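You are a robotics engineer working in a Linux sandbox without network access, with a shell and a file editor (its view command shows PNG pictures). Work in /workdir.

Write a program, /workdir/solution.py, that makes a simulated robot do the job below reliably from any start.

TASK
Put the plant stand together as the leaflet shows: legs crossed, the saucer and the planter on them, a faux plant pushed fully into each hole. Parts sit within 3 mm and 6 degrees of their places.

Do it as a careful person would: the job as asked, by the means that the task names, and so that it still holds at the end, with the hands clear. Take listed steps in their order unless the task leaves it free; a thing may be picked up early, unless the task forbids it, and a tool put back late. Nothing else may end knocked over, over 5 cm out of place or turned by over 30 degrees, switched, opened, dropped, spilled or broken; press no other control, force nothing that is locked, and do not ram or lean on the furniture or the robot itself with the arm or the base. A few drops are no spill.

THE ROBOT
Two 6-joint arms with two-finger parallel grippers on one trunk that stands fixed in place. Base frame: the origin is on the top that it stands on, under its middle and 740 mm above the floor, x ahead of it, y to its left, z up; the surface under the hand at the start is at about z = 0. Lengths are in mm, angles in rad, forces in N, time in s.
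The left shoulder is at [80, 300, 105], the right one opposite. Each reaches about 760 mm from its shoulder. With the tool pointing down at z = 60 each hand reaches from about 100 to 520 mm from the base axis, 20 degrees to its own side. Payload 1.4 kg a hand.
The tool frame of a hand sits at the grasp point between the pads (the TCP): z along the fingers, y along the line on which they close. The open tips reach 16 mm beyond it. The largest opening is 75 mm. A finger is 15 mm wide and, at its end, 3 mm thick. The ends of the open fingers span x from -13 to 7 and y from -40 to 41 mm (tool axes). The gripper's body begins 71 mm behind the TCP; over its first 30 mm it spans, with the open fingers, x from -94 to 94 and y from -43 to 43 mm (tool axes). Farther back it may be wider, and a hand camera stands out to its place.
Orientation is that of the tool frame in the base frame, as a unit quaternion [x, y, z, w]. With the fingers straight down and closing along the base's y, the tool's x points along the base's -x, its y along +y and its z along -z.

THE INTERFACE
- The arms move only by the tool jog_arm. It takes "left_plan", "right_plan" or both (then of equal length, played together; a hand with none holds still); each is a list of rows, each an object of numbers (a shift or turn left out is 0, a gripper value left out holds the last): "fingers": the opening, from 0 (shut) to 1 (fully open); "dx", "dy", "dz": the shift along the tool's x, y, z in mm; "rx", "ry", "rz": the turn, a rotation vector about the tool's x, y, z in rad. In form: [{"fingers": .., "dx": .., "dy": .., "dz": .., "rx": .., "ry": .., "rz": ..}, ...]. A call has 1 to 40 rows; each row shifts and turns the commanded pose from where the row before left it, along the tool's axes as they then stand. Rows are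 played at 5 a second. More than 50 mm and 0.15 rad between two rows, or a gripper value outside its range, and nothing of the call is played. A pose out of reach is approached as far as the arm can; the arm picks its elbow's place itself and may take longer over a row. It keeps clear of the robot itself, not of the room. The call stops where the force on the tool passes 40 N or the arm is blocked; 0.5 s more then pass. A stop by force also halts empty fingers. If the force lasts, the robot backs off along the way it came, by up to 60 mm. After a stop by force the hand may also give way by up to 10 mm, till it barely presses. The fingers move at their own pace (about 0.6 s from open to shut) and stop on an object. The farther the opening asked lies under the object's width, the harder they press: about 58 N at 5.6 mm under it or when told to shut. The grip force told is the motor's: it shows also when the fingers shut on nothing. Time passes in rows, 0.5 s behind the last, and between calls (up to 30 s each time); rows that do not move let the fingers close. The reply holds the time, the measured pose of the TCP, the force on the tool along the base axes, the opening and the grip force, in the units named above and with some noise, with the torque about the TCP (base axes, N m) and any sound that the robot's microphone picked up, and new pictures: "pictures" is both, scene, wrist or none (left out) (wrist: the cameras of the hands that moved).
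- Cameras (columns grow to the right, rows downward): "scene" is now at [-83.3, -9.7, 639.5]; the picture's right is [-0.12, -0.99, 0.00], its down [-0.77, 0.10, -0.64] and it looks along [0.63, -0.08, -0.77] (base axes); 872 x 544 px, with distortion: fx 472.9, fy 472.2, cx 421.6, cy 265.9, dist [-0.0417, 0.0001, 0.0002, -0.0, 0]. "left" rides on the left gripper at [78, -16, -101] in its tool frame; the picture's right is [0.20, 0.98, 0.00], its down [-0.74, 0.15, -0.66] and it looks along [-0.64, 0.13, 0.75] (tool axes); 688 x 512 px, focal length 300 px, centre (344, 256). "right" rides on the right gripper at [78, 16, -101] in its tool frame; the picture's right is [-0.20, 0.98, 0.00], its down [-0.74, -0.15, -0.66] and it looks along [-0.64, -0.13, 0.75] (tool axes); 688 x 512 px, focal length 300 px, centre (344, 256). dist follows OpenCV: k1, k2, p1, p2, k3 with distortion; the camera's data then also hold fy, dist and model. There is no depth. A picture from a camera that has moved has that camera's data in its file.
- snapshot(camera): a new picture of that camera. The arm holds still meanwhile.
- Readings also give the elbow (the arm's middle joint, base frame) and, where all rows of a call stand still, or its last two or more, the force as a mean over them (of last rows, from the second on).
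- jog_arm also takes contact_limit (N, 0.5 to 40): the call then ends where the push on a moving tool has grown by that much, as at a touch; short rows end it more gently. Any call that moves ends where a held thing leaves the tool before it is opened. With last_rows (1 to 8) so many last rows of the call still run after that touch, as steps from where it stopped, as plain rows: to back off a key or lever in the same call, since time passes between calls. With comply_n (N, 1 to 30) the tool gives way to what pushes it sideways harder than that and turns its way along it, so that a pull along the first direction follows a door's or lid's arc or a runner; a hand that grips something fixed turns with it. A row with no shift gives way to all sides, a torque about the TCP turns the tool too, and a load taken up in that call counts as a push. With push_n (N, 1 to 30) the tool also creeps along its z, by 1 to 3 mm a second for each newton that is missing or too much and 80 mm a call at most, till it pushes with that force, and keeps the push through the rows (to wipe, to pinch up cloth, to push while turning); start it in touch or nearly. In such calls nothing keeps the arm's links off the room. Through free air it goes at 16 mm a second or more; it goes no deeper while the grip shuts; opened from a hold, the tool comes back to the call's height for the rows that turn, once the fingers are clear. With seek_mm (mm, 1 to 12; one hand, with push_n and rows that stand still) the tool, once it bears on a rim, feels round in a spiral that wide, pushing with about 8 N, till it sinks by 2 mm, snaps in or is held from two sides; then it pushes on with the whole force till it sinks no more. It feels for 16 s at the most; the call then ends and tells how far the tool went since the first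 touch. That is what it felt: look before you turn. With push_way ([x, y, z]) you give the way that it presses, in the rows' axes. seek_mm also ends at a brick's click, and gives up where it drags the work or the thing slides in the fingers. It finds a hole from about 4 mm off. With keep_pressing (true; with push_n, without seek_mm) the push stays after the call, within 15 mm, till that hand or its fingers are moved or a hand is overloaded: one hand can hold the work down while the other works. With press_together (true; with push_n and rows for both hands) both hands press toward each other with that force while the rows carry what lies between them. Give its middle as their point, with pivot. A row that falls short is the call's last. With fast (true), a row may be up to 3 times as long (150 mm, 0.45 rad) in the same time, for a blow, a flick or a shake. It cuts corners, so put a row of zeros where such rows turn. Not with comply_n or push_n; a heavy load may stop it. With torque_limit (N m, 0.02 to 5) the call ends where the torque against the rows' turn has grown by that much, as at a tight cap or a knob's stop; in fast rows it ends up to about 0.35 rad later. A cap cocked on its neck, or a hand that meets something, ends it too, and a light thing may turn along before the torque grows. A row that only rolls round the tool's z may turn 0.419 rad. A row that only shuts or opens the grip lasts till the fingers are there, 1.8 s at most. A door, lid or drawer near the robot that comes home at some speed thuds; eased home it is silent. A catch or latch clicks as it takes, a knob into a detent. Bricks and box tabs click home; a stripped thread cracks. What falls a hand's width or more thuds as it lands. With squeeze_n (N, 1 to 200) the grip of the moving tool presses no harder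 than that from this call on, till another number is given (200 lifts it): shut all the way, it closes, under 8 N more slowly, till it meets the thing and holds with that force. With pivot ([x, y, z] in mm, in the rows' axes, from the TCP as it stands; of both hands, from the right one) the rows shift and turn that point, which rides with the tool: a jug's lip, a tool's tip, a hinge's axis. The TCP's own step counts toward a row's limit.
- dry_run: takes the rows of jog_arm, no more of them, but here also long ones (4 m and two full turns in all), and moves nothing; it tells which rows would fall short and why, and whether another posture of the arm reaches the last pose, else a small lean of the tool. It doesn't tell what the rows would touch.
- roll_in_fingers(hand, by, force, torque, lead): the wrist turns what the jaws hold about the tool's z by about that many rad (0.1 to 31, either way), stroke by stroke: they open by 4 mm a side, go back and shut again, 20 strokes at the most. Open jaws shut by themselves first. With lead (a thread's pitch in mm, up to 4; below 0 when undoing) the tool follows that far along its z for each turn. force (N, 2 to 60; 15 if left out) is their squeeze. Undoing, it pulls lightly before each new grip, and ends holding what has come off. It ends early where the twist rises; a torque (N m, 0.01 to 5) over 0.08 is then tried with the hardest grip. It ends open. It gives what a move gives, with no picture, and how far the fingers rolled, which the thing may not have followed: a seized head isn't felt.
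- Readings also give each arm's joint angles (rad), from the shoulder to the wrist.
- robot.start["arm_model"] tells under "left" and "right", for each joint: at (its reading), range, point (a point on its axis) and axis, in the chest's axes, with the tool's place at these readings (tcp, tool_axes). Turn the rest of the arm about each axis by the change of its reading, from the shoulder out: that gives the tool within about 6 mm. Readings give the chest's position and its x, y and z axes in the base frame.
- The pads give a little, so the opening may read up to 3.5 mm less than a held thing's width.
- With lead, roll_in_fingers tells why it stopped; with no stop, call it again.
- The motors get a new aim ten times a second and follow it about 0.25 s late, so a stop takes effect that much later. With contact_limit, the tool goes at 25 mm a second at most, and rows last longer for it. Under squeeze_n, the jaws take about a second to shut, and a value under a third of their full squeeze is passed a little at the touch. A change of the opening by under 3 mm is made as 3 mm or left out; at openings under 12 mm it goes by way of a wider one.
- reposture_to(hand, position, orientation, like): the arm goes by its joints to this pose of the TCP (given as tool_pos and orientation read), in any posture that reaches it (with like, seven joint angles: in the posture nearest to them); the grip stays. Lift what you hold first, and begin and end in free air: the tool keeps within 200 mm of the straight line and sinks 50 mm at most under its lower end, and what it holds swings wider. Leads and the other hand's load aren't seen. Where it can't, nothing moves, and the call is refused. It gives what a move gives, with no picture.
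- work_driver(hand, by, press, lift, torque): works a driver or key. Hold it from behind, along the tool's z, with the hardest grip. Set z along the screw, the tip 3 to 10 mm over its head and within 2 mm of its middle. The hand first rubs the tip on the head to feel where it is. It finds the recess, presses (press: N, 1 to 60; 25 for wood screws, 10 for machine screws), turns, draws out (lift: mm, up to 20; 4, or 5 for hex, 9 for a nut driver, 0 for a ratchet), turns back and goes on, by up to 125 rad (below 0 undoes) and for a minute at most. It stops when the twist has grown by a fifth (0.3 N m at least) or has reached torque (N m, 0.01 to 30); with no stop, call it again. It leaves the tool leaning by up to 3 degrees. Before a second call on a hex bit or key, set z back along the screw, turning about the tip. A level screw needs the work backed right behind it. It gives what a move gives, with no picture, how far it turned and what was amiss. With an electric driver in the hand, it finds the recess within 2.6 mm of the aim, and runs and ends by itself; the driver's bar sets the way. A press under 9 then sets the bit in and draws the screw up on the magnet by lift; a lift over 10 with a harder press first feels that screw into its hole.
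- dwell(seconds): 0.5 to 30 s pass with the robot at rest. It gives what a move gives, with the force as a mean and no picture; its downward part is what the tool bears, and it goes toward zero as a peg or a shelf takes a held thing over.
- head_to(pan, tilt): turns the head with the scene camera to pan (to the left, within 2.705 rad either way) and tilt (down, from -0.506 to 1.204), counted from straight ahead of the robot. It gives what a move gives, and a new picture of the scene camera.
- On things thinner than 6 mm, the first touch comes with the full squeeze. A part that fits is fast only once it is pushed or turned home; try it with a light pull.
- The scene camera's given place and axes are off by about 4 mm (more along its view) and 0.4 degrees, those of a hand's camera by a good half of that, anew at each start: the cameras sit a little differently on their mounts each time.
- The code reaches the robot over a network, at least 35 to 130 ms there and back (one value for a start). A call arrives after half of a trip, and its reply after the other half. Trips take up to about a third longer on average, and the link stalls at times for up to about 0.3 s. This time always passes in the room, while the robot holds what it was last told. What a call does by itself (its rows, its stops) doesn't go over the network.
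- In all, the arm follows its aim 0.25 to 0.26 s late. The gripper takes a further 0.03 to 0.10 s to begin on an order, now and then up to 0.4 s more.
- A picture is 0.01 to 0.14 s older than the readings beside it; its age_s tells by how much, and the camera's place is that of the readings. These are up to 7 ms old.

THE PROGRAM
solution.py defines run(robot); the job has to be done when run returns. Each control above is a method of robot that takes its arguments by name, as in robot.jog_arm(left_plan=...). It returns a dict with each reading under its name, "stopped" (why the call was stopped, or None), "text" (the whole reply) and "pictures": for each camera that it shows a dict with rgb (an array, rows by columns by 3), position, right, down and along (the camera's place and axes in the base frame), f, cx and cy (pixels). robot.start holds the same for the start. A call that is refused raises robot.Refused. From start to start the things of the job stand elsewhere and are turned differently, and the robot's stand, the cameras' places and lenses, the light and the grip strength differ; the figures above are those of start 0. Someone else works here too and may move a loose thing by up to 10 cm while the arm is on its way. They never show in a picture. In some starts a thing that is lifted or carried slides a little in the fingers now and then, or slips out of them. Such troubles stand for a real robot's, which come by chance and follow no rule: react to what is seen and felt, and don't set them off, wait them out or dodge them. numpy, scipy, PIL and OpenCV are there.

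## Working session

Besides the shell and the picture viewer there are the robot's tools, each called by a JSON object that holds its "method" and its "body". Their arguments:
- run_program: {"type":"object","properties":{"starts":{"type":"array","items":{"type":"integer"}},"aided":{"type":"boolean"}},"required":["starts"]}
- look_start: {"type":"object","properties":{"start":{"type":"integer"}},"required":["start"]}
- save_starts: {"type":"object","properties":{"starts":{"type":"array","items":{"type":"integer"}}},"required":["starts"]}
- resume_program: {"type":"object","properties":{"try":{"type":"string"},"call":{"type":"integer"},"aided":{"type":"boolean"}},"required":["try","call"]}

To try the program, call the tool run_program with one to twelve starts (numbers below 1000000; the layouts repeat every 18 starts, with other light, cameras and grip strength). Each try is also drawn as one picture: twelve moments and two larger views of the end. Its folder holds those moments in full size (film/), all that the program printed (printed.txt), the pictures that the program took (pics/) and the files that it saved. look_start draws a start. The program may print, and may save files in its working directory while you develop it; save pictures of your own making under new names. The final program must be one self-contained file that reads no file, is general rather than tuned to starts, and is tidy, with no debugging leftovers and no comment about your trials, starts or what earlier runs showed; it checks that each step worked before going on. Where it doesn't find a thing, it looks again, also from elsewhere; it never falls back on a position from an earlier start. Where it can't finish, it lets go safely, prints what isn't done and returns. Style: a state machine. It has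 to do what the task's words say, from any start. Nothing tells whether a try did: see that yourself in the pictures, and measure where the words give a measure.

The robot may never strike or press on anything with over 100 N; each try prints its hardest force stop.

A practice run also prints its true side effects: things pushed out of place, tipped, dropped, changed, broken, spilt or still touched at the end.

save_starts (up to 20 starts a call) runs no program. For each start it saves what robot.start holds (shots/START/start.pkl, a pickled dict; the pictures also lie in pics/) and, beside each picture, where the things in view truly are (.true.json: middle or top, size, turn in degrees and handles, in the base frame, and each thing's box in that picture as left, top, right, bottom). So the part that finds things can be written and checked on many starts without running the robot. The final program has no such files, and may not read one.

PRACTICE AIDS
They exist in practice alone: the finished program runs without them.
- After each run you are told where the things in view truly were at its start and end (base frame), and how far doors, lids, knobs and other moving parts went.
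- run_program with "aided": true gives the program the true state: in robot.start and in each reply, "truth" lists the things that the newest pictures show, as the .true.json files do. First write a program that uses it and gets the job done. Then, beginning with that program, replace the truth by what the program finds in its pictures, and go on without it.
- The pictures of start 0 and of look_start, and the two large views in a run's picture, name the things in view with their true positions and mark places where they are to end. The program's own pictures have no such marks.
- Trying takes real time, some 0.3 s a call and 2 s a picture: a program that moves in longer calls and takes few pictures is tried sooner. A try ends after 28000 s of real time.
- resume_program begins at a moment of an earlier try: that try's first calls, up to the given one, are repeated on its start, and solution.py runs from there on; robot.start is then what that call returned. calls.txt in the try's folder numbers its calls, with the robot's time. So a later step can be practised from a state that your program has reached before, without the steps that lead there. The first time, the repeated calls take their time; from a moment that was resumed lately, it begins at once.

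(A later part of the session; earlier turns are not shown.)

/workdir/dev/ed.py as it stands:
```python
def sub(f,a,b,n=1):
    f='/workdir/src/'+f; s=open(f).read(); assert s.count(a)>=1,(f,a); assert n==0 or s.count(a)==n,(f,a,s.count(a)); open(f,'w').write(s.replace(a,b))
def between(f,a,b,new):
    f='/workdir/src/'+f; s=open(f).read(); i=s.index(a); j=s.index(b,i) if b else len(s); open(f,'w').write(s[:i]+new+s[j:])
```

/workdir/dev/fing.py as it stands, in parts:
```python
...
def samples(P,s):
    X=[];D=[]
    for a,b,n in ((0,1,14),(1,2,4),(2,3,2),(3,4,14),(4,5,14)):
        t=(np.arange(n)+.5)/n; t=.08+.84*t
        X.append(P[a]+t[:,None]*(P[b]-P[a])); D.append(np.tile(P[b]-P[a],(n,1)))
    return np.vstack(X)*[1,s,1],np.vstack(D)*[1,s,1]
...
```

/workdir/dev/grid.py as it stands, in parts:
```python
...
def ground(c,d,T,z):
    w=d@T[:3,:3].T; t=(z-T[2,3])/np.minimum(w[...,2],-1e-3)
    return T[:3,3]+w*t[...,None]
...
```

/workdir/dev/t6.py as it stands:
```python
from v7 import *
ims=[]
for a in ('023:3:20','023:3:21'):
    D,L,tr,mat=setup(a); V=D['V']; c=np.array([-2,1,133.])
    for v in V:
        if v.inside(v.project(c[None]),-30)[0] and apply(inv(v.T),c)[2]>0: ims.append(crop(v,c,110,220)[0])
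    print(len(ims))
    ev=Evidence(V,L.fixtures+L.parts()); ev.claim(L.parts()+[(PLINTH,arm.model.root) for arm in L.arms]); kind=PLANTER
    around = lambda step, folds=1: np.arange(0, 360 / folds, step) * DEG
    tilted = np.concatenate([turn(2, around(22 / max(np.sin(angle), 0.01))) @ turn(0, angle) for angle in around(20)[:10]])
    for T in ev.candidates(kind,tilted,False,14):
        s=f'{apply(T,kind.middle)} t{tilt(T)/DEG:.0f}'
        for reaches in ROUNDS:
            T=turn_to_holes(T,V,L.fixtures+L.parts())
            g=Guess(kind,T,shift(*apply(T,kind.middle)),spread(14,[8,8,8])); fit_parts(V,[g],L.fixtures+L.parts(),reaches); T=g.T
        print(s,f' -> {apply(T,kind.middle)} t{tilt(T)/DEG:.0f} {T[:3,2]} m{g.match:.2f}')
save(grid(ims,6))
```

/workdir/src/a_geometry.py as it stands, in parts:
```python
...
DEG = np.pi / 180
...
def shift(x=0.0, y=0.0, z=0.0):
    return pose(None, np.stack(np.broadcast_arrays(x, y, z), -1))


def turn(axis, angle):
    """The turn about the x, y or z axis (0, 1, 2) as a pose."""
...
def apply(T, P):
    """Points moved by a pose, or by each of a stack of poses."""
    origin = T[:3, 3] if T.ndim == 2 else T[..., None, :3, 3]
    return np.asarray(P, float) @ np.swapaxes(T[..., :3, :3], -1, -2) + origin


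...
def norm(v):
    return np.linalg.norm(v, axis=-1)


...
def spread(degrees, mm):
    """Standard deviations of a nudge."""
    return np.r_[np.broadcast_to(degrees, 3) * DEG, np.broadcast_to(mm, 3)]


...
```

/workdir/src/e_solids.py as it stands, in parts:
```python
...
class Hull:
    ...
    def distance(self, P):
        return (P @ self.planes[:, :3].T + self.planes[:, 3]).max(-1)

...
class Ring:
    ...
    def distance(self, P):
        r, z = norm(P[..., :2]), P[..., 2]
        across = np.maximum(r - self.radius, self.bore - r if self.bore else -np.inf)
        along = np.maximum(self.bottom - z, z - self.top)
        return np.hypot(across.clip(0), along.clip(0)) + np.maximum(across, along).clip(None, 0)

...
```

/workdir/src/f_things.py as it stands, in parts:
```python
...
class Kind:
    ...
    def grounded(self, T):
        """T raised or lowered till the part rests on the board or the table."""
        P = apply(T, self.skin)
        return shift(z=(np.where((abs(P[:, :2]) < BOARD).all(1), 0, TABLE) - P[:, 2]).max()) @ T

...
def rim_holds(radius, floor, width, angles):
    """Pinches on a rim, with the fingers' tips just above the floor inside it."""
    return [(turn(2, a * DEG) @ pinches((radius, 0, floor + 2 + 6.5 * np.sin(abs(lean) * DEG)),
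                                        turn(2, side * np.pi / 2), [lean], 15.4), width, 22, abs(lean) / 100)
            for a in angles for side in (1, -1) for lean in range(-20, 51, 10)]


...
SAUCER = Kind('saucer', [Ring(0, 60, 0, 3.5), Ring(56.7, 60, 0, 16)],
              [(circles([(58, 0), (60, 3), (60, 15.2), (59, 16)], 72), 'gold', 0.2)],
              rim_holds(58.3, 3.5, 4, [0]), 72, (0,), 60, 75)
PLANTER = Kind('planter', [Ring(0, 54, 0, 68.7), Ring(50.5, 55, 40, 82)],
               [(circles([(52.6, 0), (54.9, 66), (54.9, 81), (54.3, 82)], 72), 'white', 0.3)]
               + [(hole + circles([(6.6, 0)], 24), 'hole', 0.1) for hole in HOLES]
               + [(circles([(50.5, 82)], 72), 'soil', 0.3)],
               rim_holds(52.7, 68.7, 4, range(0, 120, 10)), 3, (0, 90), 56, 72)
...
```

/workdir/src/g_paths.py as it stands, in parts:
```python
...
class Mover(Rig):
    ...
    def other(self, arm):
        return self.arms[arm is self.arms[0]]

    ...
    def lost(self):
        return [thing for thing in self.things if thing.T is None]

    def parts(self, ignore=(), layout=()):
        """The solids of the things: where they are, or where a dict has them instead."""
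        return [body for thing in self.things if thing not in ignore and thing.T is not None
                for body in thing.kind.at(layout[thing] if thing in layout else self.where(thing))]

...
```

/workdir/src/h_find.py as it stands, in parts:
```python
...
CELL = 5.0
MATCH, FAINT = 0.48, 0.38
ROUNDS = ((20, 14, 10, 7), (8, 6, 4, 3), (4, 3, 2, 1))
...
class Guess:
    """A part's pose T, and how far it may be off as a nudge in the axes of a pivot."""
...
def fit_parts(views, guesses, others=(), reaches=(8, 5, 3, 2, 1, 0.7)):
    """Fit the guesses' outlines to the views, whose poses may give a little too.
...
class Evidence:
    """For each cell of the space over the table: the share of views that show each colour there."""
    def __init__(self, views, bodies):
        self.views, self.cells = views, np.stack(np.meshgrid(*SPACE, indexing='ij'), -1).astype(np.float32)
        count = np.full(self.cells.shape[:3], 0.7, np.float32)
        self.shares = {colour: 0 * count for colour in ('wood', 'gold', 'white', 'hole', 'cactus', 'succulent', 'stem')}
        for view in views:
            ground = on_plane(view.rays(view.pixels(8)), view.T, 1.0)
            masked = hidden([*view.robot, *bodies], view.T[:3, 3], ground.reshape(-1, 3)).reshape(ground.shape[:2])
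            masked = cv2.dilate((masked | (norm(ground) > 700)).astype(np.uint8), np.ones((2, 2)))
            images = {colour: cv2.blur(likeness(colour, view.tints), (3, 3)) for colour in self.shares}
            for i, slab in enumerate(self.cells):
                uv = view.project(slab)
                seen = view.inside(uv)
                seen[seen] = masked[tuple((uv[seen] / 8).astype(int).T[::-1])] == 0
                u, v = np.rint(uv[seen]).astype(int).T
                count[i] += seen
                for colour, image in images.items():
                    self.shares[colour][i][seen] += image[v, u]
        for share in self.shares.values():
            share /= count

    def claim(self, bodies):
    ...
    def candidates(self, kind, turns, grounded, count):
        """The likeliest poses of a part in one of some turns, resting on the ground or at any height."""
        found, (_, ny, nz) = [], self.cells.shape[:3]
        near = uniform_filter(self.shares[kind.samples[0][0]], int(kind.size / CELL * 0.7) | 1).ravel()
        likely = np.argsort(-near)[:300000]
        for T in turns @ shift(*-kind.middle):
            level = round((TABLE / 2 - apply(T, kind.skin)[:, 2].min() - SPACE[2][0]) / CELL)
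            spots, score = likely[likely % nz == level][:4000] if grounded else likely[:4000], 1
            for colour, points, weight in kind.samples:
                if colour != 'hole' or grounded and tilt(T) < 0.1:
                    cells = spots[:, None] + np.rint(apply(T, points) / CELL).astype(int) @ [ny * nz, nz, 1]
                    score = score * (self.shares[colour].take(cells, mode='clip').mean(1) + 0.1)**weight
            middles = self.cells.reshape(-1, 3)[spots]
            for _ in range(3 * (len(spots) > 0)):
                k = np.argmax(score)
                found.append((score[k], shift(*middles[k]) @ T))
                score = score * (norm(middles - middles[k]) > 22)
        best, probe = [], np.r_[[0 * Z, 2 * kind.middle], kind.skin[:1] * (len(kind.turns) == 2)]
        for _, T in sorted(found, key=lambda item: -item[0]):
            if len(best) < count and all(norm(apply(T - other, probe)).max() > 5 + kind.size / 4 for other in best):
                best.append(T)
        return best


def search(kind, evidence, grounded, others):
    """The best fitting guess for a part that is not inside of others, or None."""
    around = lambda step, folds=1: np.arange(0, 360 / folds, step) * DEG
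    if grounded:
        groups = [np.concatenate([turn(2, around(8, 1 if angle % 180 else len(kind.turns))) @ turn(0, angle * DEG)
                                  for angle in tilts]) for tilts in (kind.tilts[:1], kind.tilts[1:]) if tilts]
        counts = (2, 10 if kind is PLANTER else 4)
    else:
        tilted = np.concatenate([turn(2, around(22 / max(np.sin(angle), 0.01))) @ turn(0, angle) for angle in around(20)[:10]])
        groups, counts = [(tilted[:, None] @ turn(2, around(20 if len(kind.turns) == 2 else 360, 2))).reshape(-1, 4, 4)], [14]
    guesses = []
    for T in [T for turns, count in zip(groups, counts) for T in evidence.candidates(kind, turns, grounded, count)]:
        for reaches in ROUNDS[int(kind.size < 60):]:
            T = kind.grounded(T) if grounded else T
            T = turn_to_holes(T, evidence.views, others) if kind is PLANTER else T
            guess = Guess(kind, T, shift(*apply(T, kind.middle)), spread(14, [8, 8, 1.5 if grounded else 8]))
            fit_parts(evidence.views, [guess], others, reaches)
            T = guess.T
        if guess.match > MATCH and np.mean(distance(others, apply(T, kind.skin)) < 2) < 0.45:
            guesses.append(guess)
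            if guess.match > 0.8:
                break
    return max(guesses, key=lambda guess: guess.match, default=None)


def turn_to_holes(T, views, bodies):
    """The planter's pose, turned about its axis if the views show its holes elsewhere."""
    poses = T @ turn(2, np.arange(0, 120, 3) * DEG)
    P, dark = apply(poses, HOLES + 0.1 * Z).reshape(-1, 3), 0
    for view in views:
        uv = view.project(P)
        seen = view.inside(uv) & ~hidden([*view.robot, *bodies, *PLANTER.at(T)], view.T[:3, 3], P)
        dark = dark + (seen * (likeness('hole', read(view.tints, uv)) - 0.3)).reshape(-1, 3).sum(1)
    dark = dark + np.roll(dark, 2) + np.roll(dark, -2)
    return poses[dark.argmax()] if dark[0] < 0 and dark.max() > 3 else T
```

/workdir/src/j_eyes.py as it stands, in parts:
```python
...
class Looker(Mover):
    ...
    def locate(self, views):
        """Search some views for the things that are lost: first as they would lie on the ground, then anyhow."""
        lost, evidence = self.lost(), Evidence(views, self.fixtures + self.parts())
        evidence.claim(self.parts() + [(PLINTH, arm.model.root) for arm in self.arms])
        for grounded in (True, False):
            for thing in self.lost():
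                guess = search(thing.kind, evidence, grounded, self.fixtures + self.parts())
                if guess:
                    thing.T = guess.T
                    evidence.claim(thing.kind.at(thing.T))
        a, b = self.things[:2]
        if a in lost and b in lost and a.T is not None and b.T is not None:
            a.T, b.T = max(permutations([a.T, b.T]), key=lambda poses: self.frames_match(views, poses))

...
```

View /workdir/pics/a.png

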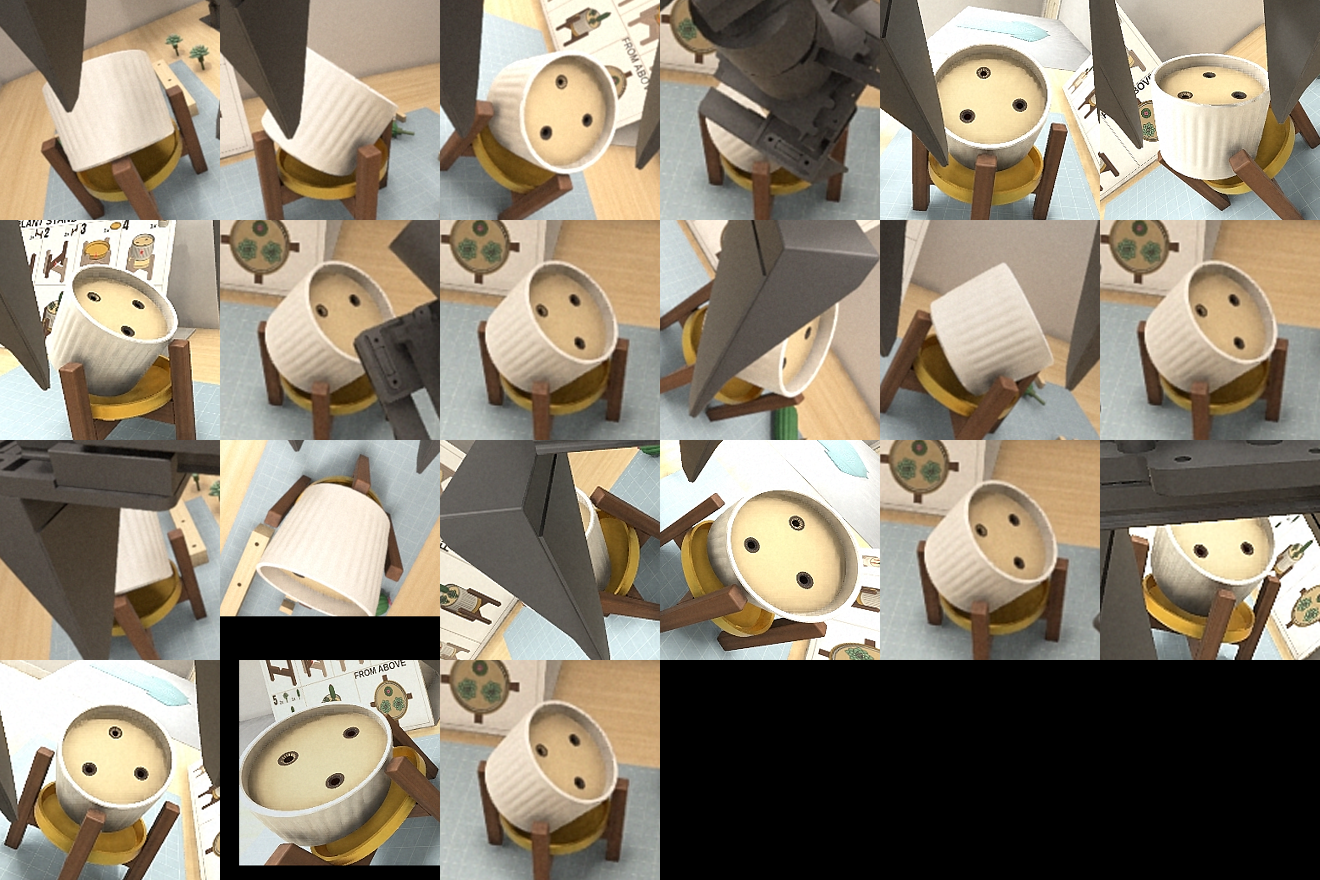

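```bash
cd /workdir/dev; export OMP_NUM_THREADS=1 OPENBLAS_NUM_THREADS=1; python3 - <<'E'
from ed import *
sub('h_find.py',"""        for share in self.shares.values():
            share /= count
""","""        supported = (self.cells[..., 2] < 130) | (norm(self.cells[..., :2]) < 140)
        for share in self.shares.values():
            share *= supported / count
""")
sub('h_find.py',"""        near = uniform_filter(self.shares[kind.samples[0][0]], int(kind.size / CELL * 0.7) | 1).ravel()
""","""        near = uniform_filter(self.shares[kind.samples[0][0]], int(kind.size / CELL * 0.7) | 1).ravel()
""")
E
python t6.py
```

```text
9
[ 205. -245.   85.] t20  -> [ 197.72 -247.34   78.62] t27 [-0.01 -0.46  0.89] m0.00
[ 210. -200.  105.] t140  -> [ 202.49 -193.07  106.45] t141 [-0.19  0.6  -0.78] m0.07
[ 205. -240.   95.] t140  -> [ 191.54 -243.05   93.02] t137 [ 0.14  0.67 -0.73] m0.02
[ 205. -195.  100.] t0  -> [ 204.6  -202.34  107.7 ] t13 [-0.18 -0.12  0.98] m0.02
[ 205. -225.   95.] t140  -> [ 210.05 -218.32   89.22] t140 [ 0.05 -0.64 -0.77] m0.02
[ 205. -155.  100.] t0  -> [ 206.46 -156.98   98.54] t15 [ 0.04 -0.26  0.97] m0.03
[ 205. -170.   95.] t140  -> [ 198.55 -180.29  104.35] t143 [ 0.02  0.6  -0.8 ] m0.07
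[ 205. -220.   85.] t20  -> [ 202.64 -211.66   81.32] t25 [0.23 0.36 0.9 ] m0.01
[ 200. -240.   95.] t140  -> [ 203.95 -242.03  100.85] t132 [ 0.74  0.08 -0.67] m0.02
[ 205. -155.   95.] t140  -> [ 206.28 -154.43   93.18] t139 [-0.17 -0.64 -0.75] m0.03
[ 205. -205.   85.] t180  -> [ 202.34 -205.03   83.86] t175 [ 0.05 -0.08 -1.  ] m0.00
[ 200. -195.   95.] t140  -> [ 196.82 -189.65  102.26] t143 [ 0.13  0.58 -0.8 ] m0.07
[ 215. -240.  115.] t100  -> [ 218.61 -242.76  114.37] t101 [ 0.58 -0.8  -0.19] m0.08
[ 220. -220.   95.] t140  -> [ 219.22 -210.83  108.71] t119 [ 0.81 -0.32 -0.49] m0.05
21
[215. -90.  90.] t20  -> [216.7  -82.84  91.31] t23 [0.14 0.37 0.92] m0.02
[ 215. -215.   85.] t20  -> [ 223.65 -232.51   82.19] t10 [-0.04  0.17  0.99] m0.01
[ 210. -240.   90.] t20  -> [ 217.61 -244.52   97.31] t30 [ 0.44 -0.23  0.87] m0.02
[ 210. -230.   95.] t140  -> [ 217.37 -238.24  105.82] t161 [-0.33  0.   -0.94] m0.05
[ 225. -180.  100.] t0  -> [ 222.39 -183.82  105.16] t1 [-0.02  0.    1.  ] m0.01
[ 210. -195.   90.] t20  -> [ 204.43 -189.01   95.94] t16 [-0.24 -0.14  0.96] m0.01
[225. -90.  85.] t180  -> [228.32 -85.64  83.8 ] t175 [ 0.04  0.08 -1.  ] m0.03
[ 225. -180.   85.] t180  -> [ 215.26 -185.4    87.82] t174 [-0.1  -0.03 -0.99] m0.02
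[ 210. -190.   95.] t140  -> [ 208.55 -195.45   97.84] t151 [-0.33  0.37 -0.87] m0.03
[ 210. -190.   95.] t140  -> [ 208.42 -188.92  101.6 ] t136 [-0.45 -0.52 -0.73] m0.03
[ 210. -260.   95.] t140  -> [ 197.67 -257.81  101.25] t128 [-0.57 -0.55 -0.61] m0.06
[ 220. -275.   85.] t20  -> [ 216.   -272.55  107.74] t26 [ 0.44 -0.06  0.89] m0.07
[215. -85.  95.] t140  -> [200.67 -77.13 100.48] t134 [-0.65  0.31 -0.69] m0.06
[ 210. -250.   90.] t20  -> [ 199.81 -257.93  109.52] t30 [-0.5  -0.01  0.87] m0.03
```

```bash
cd /workdir/dev; export OMP_NUM_THREADS=1 OPENBLAS_NUM_THREADS=1; grep -n "def on_plane" -A6 ../src/*.py; python3 - <<'E'
from ed import *
sub('h_find.py',"""        supported = (self.cells[..., 2] < 130) | (norm(self.cells[..., :2]) < 140)
        for share in self.shares.values():
            share *= supported / count
""","""        for share in self.shares.values():
            share /= count
""")
sub('h_find.py',"""            masked = cv2.dilate((masked | (norm(ground) > 700)).astype(np.uint8), np.ones((2, 2)))
""","""            masked = cv2.dilate((masked | (norm(ground) > 700) | (ground[..., 0] > 340)).astype(np.uint8), np.ones((2, 2)))
""")
sub('h_find.py',"""        likely = np.argsort(-near)[:300000]
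""","""        likely = np.argsort(-near)[:300000]
        x, y, z = self.cells.reshape(-1, 3)[likely].T
        propped = likely[(np.hypot(x, y) < 120) | (abs(x) < 170) & (abs(y) < 320) & (z < 70)]
""")
sub('h_find.py',"""likely[likely % nz == level][:4000] if grounded else likely[:4000], 1""","""(likely[likely % nz == level] if grounded else propped)[:4000], 1""")
sub('h_find.py',"resting on the ground or at any height","resting on the ground or propped up on something")
E
python t6.py
```

```text
../src/b_vision.py:66:def on_plane(rays, T, z=0.0):
../src/b_vision.py-67-    d = rays @ T[:3, :3].T
../src/b_vision.py-68-    return T[:3, 3] + d * ((z - T[2, 3]) / np.minimum(d[..., 2], -1e-3))[..., None]
../src/b_vision.py-69-
../src/b_vision.py-70-
../src/b_vision.py-71-def board_pixels(view, slack):
../src/b_vision.py-72-    """The mask of the pixels that show the blue board."""
9
[-165.  315.   65.] t120  -> [-168.14  311.     77.91] t123 [-0.76 -0.36 -0.55] m0.08
[-135.  315.   65.] t120  -> [-129.36  303.63   74.14] t137 [ 0.63  0.25 -0.74] m0.04
[-165.  315.   50.] t60  -> [-173.79  311.69   41.57] t66 [ 0.58 -0.7   0.41] m0.08
[-165.  315.   35.] t120  -> [-167.44  326.84   34.46] t106 [ 0.96 -0.07 -0.28] m0.08
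[-165.  315.   55.] t80  -> [-179.14  313.83   52.49] t70 [-0.82 -0.45  0.35] m0.03
[-145.  310.   55.] t60  -> [-140.67  304.88   58.35] t61 [0.87 0.08 0.48] m0.05
[-145.  315.   65.] t40  -> [-145.53  299.16   75.42] t37 [-0.54 -0.26  0.8 ] m0.06
[-145.  300.   60.] t160  -> [-143.41  302.85   55.03] t164 [ 0.01 -0.27 -0.96] m0.13
[-140.  315.   65.] t20  -> [-136.98  315.85   49.64] t14 [-0.01  0.24  0.97] m0.08
[-160.  310.   55.] t100  -> [-165.52  313.84   38.36] t95 [ 0.97  0.21 -0.09] m0.09
[-160.  315.   55.] t100  -> [-160.21  312.1    41.93] t107 [-0.87  0.4  -0.29] m0.04
[-140.  315.   65.] t120  -> [-138.4   307.65   65.9 ] t130 [ 0.27  0.71 -0.65] m0.05
[-160.  315.   50.] t160  -> [-169.97  310.43   43.66] t174 [ 0.04 -0.1  -0.99] m0.08
[-160.  315.   55.] t100  -> [-159.95  310.43   50.19] t109 [ 0.94 -0.11 -0.32] m0.11
21
[-165. -175.   15.] t80  -> [-154.94 -177.33   32.55] t77 [ 0.97 -0.01  0.22] m0.09
[-165. -150.    0.] t40  -> [-157.91 -154.17    6.73] t43 [-0.44  0.52  0.73] m0.04
[-155. -170.   30.] t80  -> [-154.38 -170.29   35.78] t77 [-0.14 -0.96  0.23] m0.04
[-165. -150.   -5.] t100  -> [-161.58 -150.56   -9.25] t109 [ 0.85  0.43 -0.32] m0.04
[-165. -160.   -5.] t60  -> [-157.91 -159.41  -17.92] t62 [-0.88 -0.09  0.47] m0.05
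[-165. -170.   15.] t120  -> [-168.93 -177.04    8.72] t111 [ 0.61  0.71 -0.35] m0.04
[-165. -165.   20.] t60  -> [-152.09 -160.36   42.42] t61 [ 0.7  -0.52  0.49] m0.08
[-165. -170.   25.] t100  -> [-167.57 -160.62   36.66] t94 [-0.8  -0.6  -0.07] m0.05
[-165. -155.   -5.] t120  -> [-169.94 -161.65   -6.59] t121 [-0.36  0.78 -0.52] m0.06
[-165. -170.    5.] t40  -> [-152.25 -180.41   18.66] t55 [0.38 0.73 0.58] m0.06
[-165. -185.   25.] t60  -> [-160.83 -187.49   43.75] t60 [-0.33  0.8   0.5 ] m0.08
[-160. -160.   30.] t20  -> [-155.15 -156.81   25.54] t29 [0.48 0.05 0.87] m0.07
[-160. -145.   25.] t60  -> [-149.93 -152.49   19.06] t58 [0.43 0.73 0.52] m0.08
[-165. -160.   45.] t40  -> [-154.33 -157.81   49.94] t43 [-0.67 -0.1   0.73] m0.07
```

```bash
cd /workdir/dev; export OMP_NUM_THREADS=1 OPENBLAS_NUM_THREADS=1; python3 - <<'E'
from ed import *
sub('h_find.py',"""        x, y, z = self.cells.reshape(-1, 3)[likely].T
        propped = likely[(np.hypot(x, y) < 120) | (abs(x) < 170) & (abs(y) < 320) & (z < 70)]
""","""        propped = likely[norm(self.cells.reshape(-1, 3)[likely, :2]) < 120]
""")
sub('h_find.py',"resting on the ground or propped up on something","resting on the ground or caught on the stand")
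E
python t6.py
```

```text
9
[-50. -35. 170.] t60  -> [-52.44 -26.42 176.98] t55 [0.8  0.21 0.57] m0.15
[ -5.  -5. 160.] t0  -> [-11.05   3.43 154.22] t14 [-0.08 -0.23  0.97] m0.20
[ -5. -40. 150.] t160  -> [ -4.3  -27.3  156.83] t167 [-0.12  0.2  -0.97] m0.18
[-25. -15. 160.] t180  -> [ -8.22   7.34 151.28] t169 [ 0.14  0.12 -0.98] m0.30
[-35. -70. 160.] t60  -> [-39.39 -62.74 169.9 ] t59 [ 0.85 -0.1   0.52] m0.11
[ 10. -30. 165.] t120  -> [ -0.75 -38.59 172.9 ] t111 [-0.93  0.02 -0.36] m0.15
[-50. -50. 165.] t40  -> [-60.62 -34.27 175.51] t45 [0.58 0.41 0.7 ] m0.09
[ -5. -45. 160.] t60  -> [-13.24 -41.73 161.28] t65 [-0.35 -0.84  0.42] m0.11
[-40. -60. 160.] t120  -> [-43.35 -54.48 166.32] t114 [-0.9   0.17 -0.41] m0.10
[-15. -20. 180.] t20  -> [ -5.19 -14.41 169.96] t13 [-0.14 -0.17  0.98] m0.14
[-50. -35. 165.] t120  -> [-50.08 -14.97 164.83] t125 [-0.41 -0.71 -0.57] m0.16
[ 40. -55. 150.] t100  -> [ 28.49 -54.77 149.79] t97 [-0.58 -0.8  -0.13] m0.13
[-50. -50. 165.] t20  -> [-53.06 -49.12 169.3 ] t23 [-0.06 -0.38  0.92] m0.13
[-30. -25. 150.] t80  -> [-20.26 -10.65 148.76] t79 [0.07 0.98 0.19] m0.13
21
[-30. -10. 165.] t20  -> [-15.91  -3.65 155.14] t31 [-0.05 -0.52  0.86] m0.23
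[-60.  -5. 170.] t100  -> [-55.58 -16.11 176.84] t90 [-0.5  -0.86  0.01] m0.11
[-55. -15. 175.] t20  -> [-55.1  -27.16 182.82] t28 [0.44 0.17 0.88] m0.12
[-25.  -5. 165.] t160  -> [ -6.31   2.57 151.91] t163 [ 0.11  0.28 -0.96] m0.33
[-70.  -5. 160.] t80  -> [-67.22  -8.51 161.25] t78 [-0.95 -0.22  0.21] m0.10
[-25. -15. 170.] t160  -> [ -7.24  -1.82 155.56] t165 [ 0.26  0.04 -0.97] m0.27
[-40.  15. 165.] t40  -> [-38.52  17.04 172.59] t30 [-0.46  0.18  0.87] m0.09
[-70.   5. 170.] t20  -> [-66.84  -5.15 171.28] t22 [-0.35  0.13  0.93] m0.08
[-20.  -5. 145.] t80  -> [ -6.24   4.85 143.42] t93 [ 0.99  0.15 -0.05] m0.29
[-30.  15. 165.] t0  -> [ -8.48   1.85 152.09] t17 [-0.29 -0.01  0.96] m0.18
[-75.  -5. 165.] t160  -> [-71.95 -23.7  168.31] t160 [ 0.   -0.33 -0.94] m0.10
[-60.   5. 170.] t120  -> [-55.58  -5.48 170.71] t128 [-0.74 -0.25 -0.62] m0.11
[-55. -15. 155.] t40  -> [-39.02  -3.88 154.08] t53 [-0.71 -0.37  0.6 ] m0.11
[-55. -15. 155.] t120  -> [-44.   -10.56 152.78] t113 [ 0.78  0.48 -0.4 ] m0.14
```

```bash
cd /workdir/dev; export OMP_NUM_THREADS=1 OPENBLAS_NUM_THREADS=1; sed -i 's/Evidence(V,L.fixtures+L.parts())/Evidence(V,L.fixtures)/' t6.py; python t6.py
```

```text
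9
[-10. -10. 135.] t140  -> [ -3.13  -0.12 135.38] t145 [-0.43 -0.38 -0.82] m0.22
[-10.  10. 125.] t140  -> [ -1.65  -1.14 135.77] t141 [-0.56 -0.3  -0.77] m0.19
[  5.   0. 125.] t140  -> [  6.14   8.32 139.5 ] t137 [ 0.48 -0.49 -0.73] m0.27
[  5.  10. 125.] t140  -> [  0.15   1.29 132.84] t143 [ 0.03  0.61 -0.79] m0.54
[-25.  10. 150.] t140  -> [  0.81   3.89 148.34] t156 [-0.34  0.22 -0.92] m0.27
[ -5.   5. 135.] t60  -> [ -2.58   1.17 132.81] t37 [-0.04 -0.6   0.8 ] m0.74
[-25.  10. 155.] t80  -> [-18.87  12.73 149.14] t73 [-0.47  0.83  0.29] m0.14
[-25.  15. 150.] t60  -> [ -9.39   5.23 147.79] t76 [0.95 0.21 0.24] m0.22
[-15.   5. 145.] t120  -> [  0.23   1.22 132.62] t141 [ 0.03  0.63 -0.78] m0.52
[-20.  -5. 150.] t60  -> [ -5.43   4.18 135.5 ] t79 [ 0.98 -0.06  0.19] m0.26
[  0.  -5. 130.] t140  -> [ -8.94  -1.15 143.55] t147 [ 0.25  0.48 -0.84] m0.37
[  0.   5. 130.] t100  -> [-10.49   4.42 136.54] t108 [-0.62 -0.72 -0.31] m0.19
[-20.   5. 135.] t80  -> [-18.02   7.76 152.88] t89 [-0.68 -0.73  0.02] m0.19
[  0. -10. 125.] t20  -> [ -2.59   1.17 132.82] t37 [-0.04 -0.6   0.8 ] m0.74
21
[-20.   5. 140.] t60  -> [ -5.08   4.46 143.28] t87 [-0.98 -0.17  0.06] m0.16
[ -5.   0. 125.] t140  -> [ -2.32  -0.2  130.29] t136 [-0.36 -0.6  -0.71] m0.18
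[  0.   5. 125.] t140  -> [ -1.87  -0.1  130.85] t143 [ 0.03  0.61 -0.79] m0.45
[  5.   0. 125.] t140  -> [  1.51   2.7  129.95] t139 [ 0.23 -0.61 -0.76] m0.22
[-15.  10. 140.] t60  -> [ -2.33   1.33 132.17] t37 [-0.04 -0.6   0.8 ] m0.72
[-15.  15. 135.] t120  -> [ -0.91  15.79 128.4 ] t120 [-0.74  0.44 -0.51] m0.13
[  0. -10. 125.] t20  -> [ -2.28   1.29 132.17] t37 [-0.04 -0.6   0.8 ] m0.73
[ -5.   0. 130.] t40  -> [  3.33   0.19 134.42] t43 [-0.28  0.62  0.73] m0.11
[-30.   0. 150.] t80  -> [ -2.3    1.27 132.14] t37 [-0.04 -0.6   0.8 ] m0.73
[-20.  10. 145.] t120  -> [ -4.3    0.03 137.42] t126 [-0.49 -0.64 -0.59] m0.19
[  0.   0. 125.] t80  -> [ -3.66   6.58 145.73] t98 [ 0.07  0.99 -0.15] m0.20
[-10.  10. 135.] t140  -> [ -7.98   2.67 138.54] t119 [ 0.88  0.01 -0.48] m0.26
[-10.  -5. 135.] t120  -> [ -0.08  -6.57 133.34] t122 [-0.32 -0.79 -0.53] m0.20
[-25.   0. 150.] t60  -> [-12.05   6.58 146.08] t68 [0.72 0.58 0.38] m0.18
```

```bash
cd /workdir/dev; export OMP_NUM_THREADS=1 OPENBLAS_NUM_THREADS=1; python3 - <<'E'
from ed import *
between('h_find.py',"def search(kind","def turn_to_holes",'''def trial_turns(kind, grounded):
    """Groups of turns in which to look for a part, each with the number of candidates to follow up."""
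    around = lambda step, folds=1: np.arange(0, 360 / folds, step) * DEG
    if grounded:
        lying = [turn(2, around(8, 1 if angle % 180 else len(kind.turns))) @ turn(0, angle * DEG) for angle in kind.tilts]
        return [(lying[0], 2), (np.concatenate(lying[1:] or lying), 6)]
    tilted = np.concatenate([turn(2, around(22 / max(np.sin(angle), 0.01))) @ turn(0, angle) for angle in around(20)[:10]])
    return [((tilted[:, None] @ turn(2, around(20 if len(kind.turns) == 2 else 360, 2))).reshape(-1, 4, 4), 16)]


def refine(kind, T, views, grounded, others):
    """The guess that a rough pose leads to. One that ends inside of others doesn't match."""
    for reaches in ROUNDS[int(kind.size < 60):]:
        T = kind.grounded(T) if grounded else T
        T = turn_to_holes(T, views, others) if kind is PLANTER else T
        guess = Guess(kind, T, shift(*apply(T, kind.middle)), spread(14, [8, 8, 1.5 if grounded else 8]))
        fit_parts(views, [guess], others, reaches)
        T = guess.T
    guess.match *= np.mean(distance(others, apply(T, kind.skin)) < 2) < 0.45
    return guess


def search(kind, evidence, grounded, others):
    """The best fitting guess for a part, or None."""
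    best = Guess(kind, shift(), shift(), spread(1, 1))
    for turns, count in trial_turns(kind, grounded):
        for T in evidence.candidates(kind, turns, grounded, count):
            if best.match < 0.8:
                best = max(best, refine(kind, T, evidence.views, grounded, others), key=lambda guess: guess.match)
    if 0.25 < best.match < 0.8:
        flipped = best.T @ shift(*2 * kind.middle) @ turn(0, np.pi)
        best = max(best, refine(kind, flipped, evidence.views, grounded, others), key=lambda guess: guess.match)
    return best if best.match > MATCH else None


''')
sub('j_eyes.py',"""        lost, evidence = self.lost(), Evidence(views, self.fixtures + self.parts())
""","""        lost = self.lost()
        unlike = [thing for thing in self.things if all(thing.kind.samples[0][0] != other.kind.samples[0][0] for other in lost)]
        evidence = Evidence(views, self.fixtures + self.parts(unlike))
""")
sub('h_find.py',"""        return [(lying[0], 2), (np.concatenate(lying[1:] or lying), 6)]""","""        return [(lying[0], 2), (np.concatenate(lying[1:]), 6)]""")
sub('f_things.py',"rim_holds(58.3, 3.5, 4, [0]), 72, (0,), 60, 75)","rim_holds(58.3, 3.5, 4, [0]), 72, (0, 180), 60, 75)")
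E
(python v6.py 023:{0,1,2,3,4,5,7,9,11,17} 023:3:20 023:3:21 021:11:20 > o1.txt 2>&1 &  python v6.py 021:11:21 021:11:23 021:6:18 021:11:22 020:{0,2,3,4,5,6,7,8,9,10,12,13} > o2.txt 2>&1; wait); cat o1.txt o2.txt; cat sim.py
```

```text
Traceback (most recent call last):
  File "/workdir/dev/v6.py", line 29, in <module>
    lost=L.lost(); L.locate(D['V']); print(a,report(L,tr,mat,lost),f'{time.time()-t0:.0f}s',resource.getrusage(0).ru_maxrss//1000,'MB',flush=True)
                   ~~~~~~~~^^^^^^^^
  File "/workdir/src/j_eyes.py", line 167, in locate
    guess = search(thing.kind, evidence, grounded, self.fixtures + self.parts())
  File "/workdir/src/h_find.py", line 228, in search
    for turns, count in trial_turns(kind, grounded):
                        ~~~~~~~~~~~^^^^^^^^^^^^^^^^
  File "/workdir/src/h_find.py", line 208, in trial_turns
    return [(lying[0], 2), (np.concatenate(lying[1:]), 6)]
                            ~~~~~~~~~~~~~~^^^^^^^^^^^
ValueError: need at least one array to concatenate
021:11:21 plan 1.8 10s 302 MB
021:11:23 plan 1.4 8s 317 MB
021:6:18 sauc 2.0 t178/0 2s 317 MB
021:11:22 plan 1.9 12s 321 MB
Traceback (most recent call last):
  File "/workdir/dev/v6.py", line 29, in <module>
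    lost=L.lost(); L.locate(D['V']); print(a,report(L,tr,mat,lost),f'{time.time()-t0:.0f}s',resource.getrusage(0).ru_maxrss//1000,'MB',flush=True)
                   ~~~~~~~~^^^^^^^^
  File "/workdir/src/j_eyes.py", line 167, in locate
    guess = search(thing.kind, evidence, grounded, self.fixtures + self.parts())
  File "/workdir/src/h_find.py", line 228, in search
    for turns, count in trial_turns(kind, grounded):
                        ~~~~~~~~~~~^^^^^^^^^^^^^^^^
  File "/workdir/src/h_find.py", line 208, in trial_turns
    return [(lying[0], 2), (np.concatenate(lying[1:]), 6)]
                            ~~~~~~~~~~~~~~^^^^^^^^^^^
ValueError: need at least one array to concatenate
"""Kinematic dry run of the state machine on the true layouts: ideal arm, perfect sight."""
from lib import *
class R:
    class Refused(Exception): pass
    def dwell(s,**k): return None
class Dry(Builder):
    def __init__(s,n):
        T=truth(n); mat=[t for t in T if 'board' in t['name']][0]['centre']
        st=pickle.load(open(f'/workdir/shots/{n}/start.pkl','rb'))
        Planner.__init__(s,R(),shift(-mat[0],-mat[1],-6),st); s.calibrated=True; s.surveys=s.seatings=0; s.log=[]
        tr=[from_truth(t,mat) for t in T if t['name'] in KINDS]
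        if n==7: t=Thing(SUCCULENT); t.T=shift(-214.6,-251.5,-6); tr.append(t)
        for t in s.things:
            k=[u for u in tr if u.kind is t.kind][0]; tr.remove(k); t.T=k.T
        for a in s.arms: a.read=a.sent=np.array([0.1*SIDE[a.hand],-0.45,-0.1,-0.25,0,0]); a.adrift=False
    def take(s,r): pass
    def start(s): return s.choose
    def follow(s,arm,path,pace,free=True): arm.read=arm.sent=np.array(path[-1])
    def settle(s,arm,goal,point=None,allowed=None,tries=0): arm.read=arm.sent=arm.model.solve(goal); return np.zeros(6)
    def press(s,*a): pass
    def grip(s,arm,w,f=0): arm.width=w or s.thing.kind.widths[s.hold]
    def look(s,*a): return [View.__new__(View)]
    def update(s,v,needed=()):
        for t in s.things: t.match=1
    def seat(s):
        s.settle(s.arm,s.target()); return s.release
    def approach(s):
        k=s.thing.kind; G=s.where(s.thing)@s.grasp; g=k.grasps[s.hold]
        s.log.append(f'{k.name[:4]}{s.thing.hole if s.thing.hole else ""}:{s.arm.hand[0].upper()} {np.arccos(-g[2,2])/DEG:.0f}/{np.arccos(-G[2,2])/DEG:.0f}'); return super().approach()
    def best_pick(s,*a):
        r=super().best_pick(*a); s.cost=r[0]; return r
    def take_hold(s): s.log[-1]+=f' c{s.cost:.1f}'; return super().take_hold()
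    def park(s): r=super().park(); s.log.append(f'PARK{s.thing.T[:2,3].round()}'); return r
    def offer(s): r=super().offer(); T=s.where(s.thing); s.log.append(f'OFFER{T[:3,3].round()} t{tilt(T)/DEG:.0f}'); return r
    def viewpoint(s,*a):
        r=super().viewpoint(*a)
        if not r: s.log.append('NOVIEW')
        return r
if __name__=='__main__':
  for n in eval(sys.argv[1]):
    t0=time.time(); d=Dry(n); d.run(); print(n,' | '.join(d.log),f'{time.time()-t0:.0f}s',flush=True)
```

```bash
cd /workdir/dev; export OMP_NUM_THREADS=1 OPENBLAS_NUM_THREADS=1; python3 - <<'E'
from ed import *
sub('f_things.py',"rim_holds(58.3, 3.5, 4, [0]), 72, (0, 180), 60, 75)","rim_holds(58.3, 3.5, 4, [0]), 72, (0,), 60, 75)")
sub('h_find.py',"""        return [(lying[0], 2), (np.concatenate(lying[1:]), 6)]""","""        return [(np.concatenate(group), count) for group, count in ((lying[:1], 2), (lying[1:], 6)) if group]""")
sub('h_find.py',"    if 0.25 < best.match < 0.8:\n","    if kind is PLANTER and 0.25 < best.match < 0.8:\n")
sub('h_find.py',"@ turn(0, angle) for angle in around(20)[:10]])","@ turn(0, angle)\n                             for angle in around(20)[:5 if kind is SAUCER else 10]])")
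E
(python v6.py 023:{0,1,2,3,4,5,7,9,11,17} 023:3:20 023:3:21 021:11:20 > o1.txt 2>&1 &  python v6.py 021:11:21 021:11:23 021:6:18 021:11:22 020:{0,2,3,4,5,6,7,8,9,10,12,13} > o2.txt 2>&1; wait); cat o1.txt o2.txt
```

```text
023:0 notc 0.4 | cros 0.7 | sauc 0.5 | plan 0.4 | succ 1.2 | succ 1.5 | cact 0.5 10s 296 MB
023:1 notc 0.5 | cros 0.7 | sauc 0.7 | plan 0.8 | succ 1.0 | succ 0.6 | cact 0.7 10s 343 MB
023:2 notc 0.8 | cros 0.9 | sauc 0.3 | plan 0.5 | succ 0.9 | succ 0.6 | cact 1.0 18s 348 MB
023:3 notc 0.6 | cros 0.8 | sauc 0.5 | plan 0.4 | succ 1.6 | succ 1.8 | cact 1.1 20s 352 MB
023:4 notc 0.8 | cros 1.0 | sauc 1.2 | plan 0.6 | succ 2.1 t9/0 | succ 1.1 | cact 1.1 21s 378 MB
023:5 notc 0.8 | cros 0.6 | sauc 0.4 | plan 0.4 | succ 1.0 | succ 0.7 | cact 0.9 21s 381 MB
023:7 notc 0.7 | cros 0.6 | sauc 0.4 | plan 0.4 | succ 1.3 | succ 0.3 | cact 0.7 18s 381 MB
023:9 notc 0.6 | cros 0.6 | sauc 0.4 | plan 0.6 | succ 0.7 | succ 1.9 | cact 0.7 31s 385 MB
023:11 notc 0.5 | cros 0.6 | sauc 0.4 | plan 0.5 | succ 0.4 | succ 1.3 | cact 0.5 10s 385 MB
023:17 notc 0.6 | cros 0.8 | sauc 0.6 | plan 0.5 | succ 0.5 | succ 0.8 | cact 1.0 38s 385 MB
023:3:20 plan 0.6 14s 385 MB
023:3:21 plan 0.9 30s 385 MB
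021:11:20 plan 2.0 5s 385 MB
021:11:21 plan 1.8 10s 302 MB
021:11:23 plan 1.4 8s 317 MB
021:6:18 sauc 2.8 1s 317 MB
021:11:22 plan 1.9 12s 341 MB
020:0 notc 0.4 | cros 0.6 | sauc 0.5 | plan 0.3 | succ 1.0 | succ 1.3 | cact 0.6 12s 396 MB
020:2 notc 0.8 | cros 0.8 | sauc 0.6 | plan 0.5 | succ 1.0 | succ 1.0 | cact 0.8 21s 396 MB
020:3 notc 0.7 | cros 0.7 | sauc 0.2 | plan 0.5 | succ 0.7 | succ 0.7 | cact 0.9 19s 401 MB
020:4 notc 0.8 | cros 0.7 | sauc 0.6 | plan 0.4 | succ 0.7 | succ 0.9 | cact 0.9 20s 401 MB
020:5 notc 0.6 | cros 0.7 | sauc 0.3 | plan 0.1 | succ 1.2 | succ 1.0 | cact 0.7 12s 401 MB
020:6 notc 0.6 | cros 0.7 | sauc 0.2 | plan 0.3 | succ 0.6 | succ 0.4 | cact 0.9 11s 401 MB
020:7 notc 0.7 | cros 0.7 | sauc 0.6 | plan 0.4 | succ 0.7 | succ 0.9 | cact 0.9 17s 401 MB
020:8 notc 0.7 | cros 0.8 | sauc 0.4 | plan 0.2 | succ 0.9 | succ 1.0 | cact 0.7 17s 401 MB
020:9 notc 0.6 | cros 0.7 | sauc 0.2 | plan 0.5 | succ 0.8 | succ 1.4 | cact 0.8 10s 401 MB
020:10 notc 0.6 | cros 0.6 | sauc 0.3 | plan 0.2 | succ 0.6 | succ 0.4 | cact 0.7 19s 401 MB
020:12 notc 0.6 | cros 0.7 | sauc 0.4 | plan 0.2 | succ 1.1 | succ 0.6 | cact 0.7 16s 407 MB
020:13 notc 0.6 | cros 0.7 | sauc 0.2 | plan 0.3 | succ 0.4 | succ 0.5 | cact 0.6 10s 407 MB
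```

```bash
cd /workdir/dev; export OMP_NUM_THREADS=1 OPENBLAS_NUM_THREADS=1; (python sim.py "range(0,18,2)" > o1.txt 2>&1 & python sim.py "range(1,18,2)" > o2.txt 2>&1; wait); cat o1.txt o2.txt | grep -v "put together"
```

```text
0 cact:R 80/10 c9.5 | PARK[-38. 138.] | cros:R 50/50 c0.1 | sauc:L 20/20 c1.6 | plan:L 30/30 c1.1 | succ1:L 30/30 c1.0 | succ2:R 20/20 c0.9 | cact:R 50/40 c2.0 10s
2 cact:L 90/0 c9.3 | PARK[-37. 192.] | cros:L 60/60 c0.1 | sauc:L 20/20 c1.3 | plan:L 20/20 c1.0 | succ1:L 20/20 c0.8 | succ2:R 30/30 c1.0 | cact:L 90/2 c2.2 10s
4 cros:L 50/50 c0.1 | sauc:L 20/20 c1.6 | plan:L 20/20 c1.0 | succ1:R 180/13 c4.9 | OFFER[ -60. -151.  234.] t81 | succ1:L 20/61 c4.9 | succ2:R 30/30 c1.0 | cact:L 60/30 c1.6 9s
6 cros:L 60/60 c0.1 | sauc:L 20/20 c1.6 | plan:L 20/20 c1.1 | succ1:L 30/30 c1.0 | succ2:R 30/30 c1.0 | cact:R 140/50 c5.6 | OFFER[-132.  -72.  105.] t80 | cact:L 30/50 c5.6 12s
8 cact:R 90/0 c9.3 | PARK[  65. -265.] | cros:R 60/60 c0.1 | sauc:L 20/20 c1.6 | plan:L 20/20 c1.0 | succ1:L 40/40 c1.5 | succ2:L 160/38 c5.3 | OFFER[-150.  -79.  209.] t85 | succ2:R 20/66 c5.3 | cact:R 50/37 c1.9 10s
10 cros:L 50/50 c0.1 | sauc:L 20/20 c1.6 | plan:L 20/20 c1.0 | succ1:R 180/13 c5.0 | OFFER[-89. -29. 241.] t82 | succ1:L 20/63 c5.0 | succ2:R 30/30 c1.1 | cact:R 50/41 c1.8 9s
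12 cact:L 80/10 c9.6 | PARK[120.  58.] | cros:L 60/60 c0.1 | sauc:L 20/20 c1.5 | plan:L 20/20 c1.0 | succ1:L 20/20 c0.8 | succ2:R 30/30 c1.0 | cact:L 50/39 c2.0 9s
14 cros:L 60/60 c0.1 | sauc:L 20/20 c1.6 | plan:L 20/20 c1.0 | succ1:L 20/20 c0.9 | succ2:R 30/30 c1.0 | cact:R 100/14 c4.1 7s
16 cact:R 90/0 c9.4 | PARK[  66. -270.] | cros:L 50/50 c0.1 | sauc:L 20/20 c1.6 | plan:L 20/20 c1.0 | succ1:L 20/20 c0.8 | succ2:R 30/30 c1.0 | cact:L 50/38 c1.9 9s
1 cros:L 60/60 c0.1 | sauc:L 10/10 c1.3 | plan:L 20/20 c1.0 | succ1:L 20/20 c1.0 | succ2:R 30/30 c1.0 | cact:R 50/40 c1.9 7s
3 cros:L 50/50 c0.1 | sauc:L 20/20 c1.6 | plan:L 20/20 c1.0 | succ1:L 20/20 c0.8 | succ2:R 30/30 c1.0 | cact:R 100/14 c4.0 7s
5 cact:L 90/10 c10.0 | PARK[130.   9.] | cros:L 40/40 c0.1 | sauc:L 20/20 c1.3 | plan:L 20/20 c1.0 | succ1:R 180/13 c4.9 | OFFER[ -89. -129.  241.] t82 | succ1:L 20/63 c4.9 | succ2:R 50/50 c1.7 | cact:L 50/39 c1.9 11s
7 cact:R 110/20 c9.6 | PARK[111. -33.] | cros:R 40/40 c0.1 | sauc:R 20/20 c1.6 | plan:R 40/40 c1.2 | succ1:R 20/20 c9.9 | PARK[-107.  194.] | succ2:R 20/20 c0.9 | succ1:L 30/29 c1.0 | cact:R 60/29 c2.0 16s
9 cact:R 70/20 c9.7 | PARK[ 136. -140.] | cros:R 40/40 c0.1 | sauc:R 20/20 c1.6 | plan:R 30/30 c1.1 | succ1:L 40/40 c1.5 | succ2:R 20/20 c0.8 | cact:R 60/28 c2.2 10s
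11 cros:R 50/50 c0.1 | sauc:R 20/20 c1.3 | plan:L 30/30 c1.1 | succ1:L 20/20 c0.9 | succ2:R 20/20 c0.9 | cact:R 80/14 c2.6 7s
13 cact:L 90/0 c9.3 | PARK[-122.   34.] | cros:L 60/60 c0.1 | sauc:L 20/20 c1.6 | plan:L 20/20 c1.0 | succ1:L 20/20 c0.8 | succ2:R 30/30 c1.0 | cact:L 80/10 c2.4 9s
15 cact:L 90/10 c9.9 | PARK[-35. 268.] | cros:R 50/50 c0.1 | sauc:L 20/20 c1.3 | plan:L 30/30 c1.1 | succ1:L 20/20 c0.8 | succ2:R 30/30 c1.0 | cact:L 90/2 c2.3 10s
17 cact:L 90/0 c9.3 | PARK[-137.   16.] | cros:L 60/60 c0.1 | sauc:L 20/20 c1.6 | plan:L 20/20 c1.0 | succ1:L 30/30 c1.0 | succ2:R 30/30 c1.0 | cact:L 60/31 c2.3 10s
```

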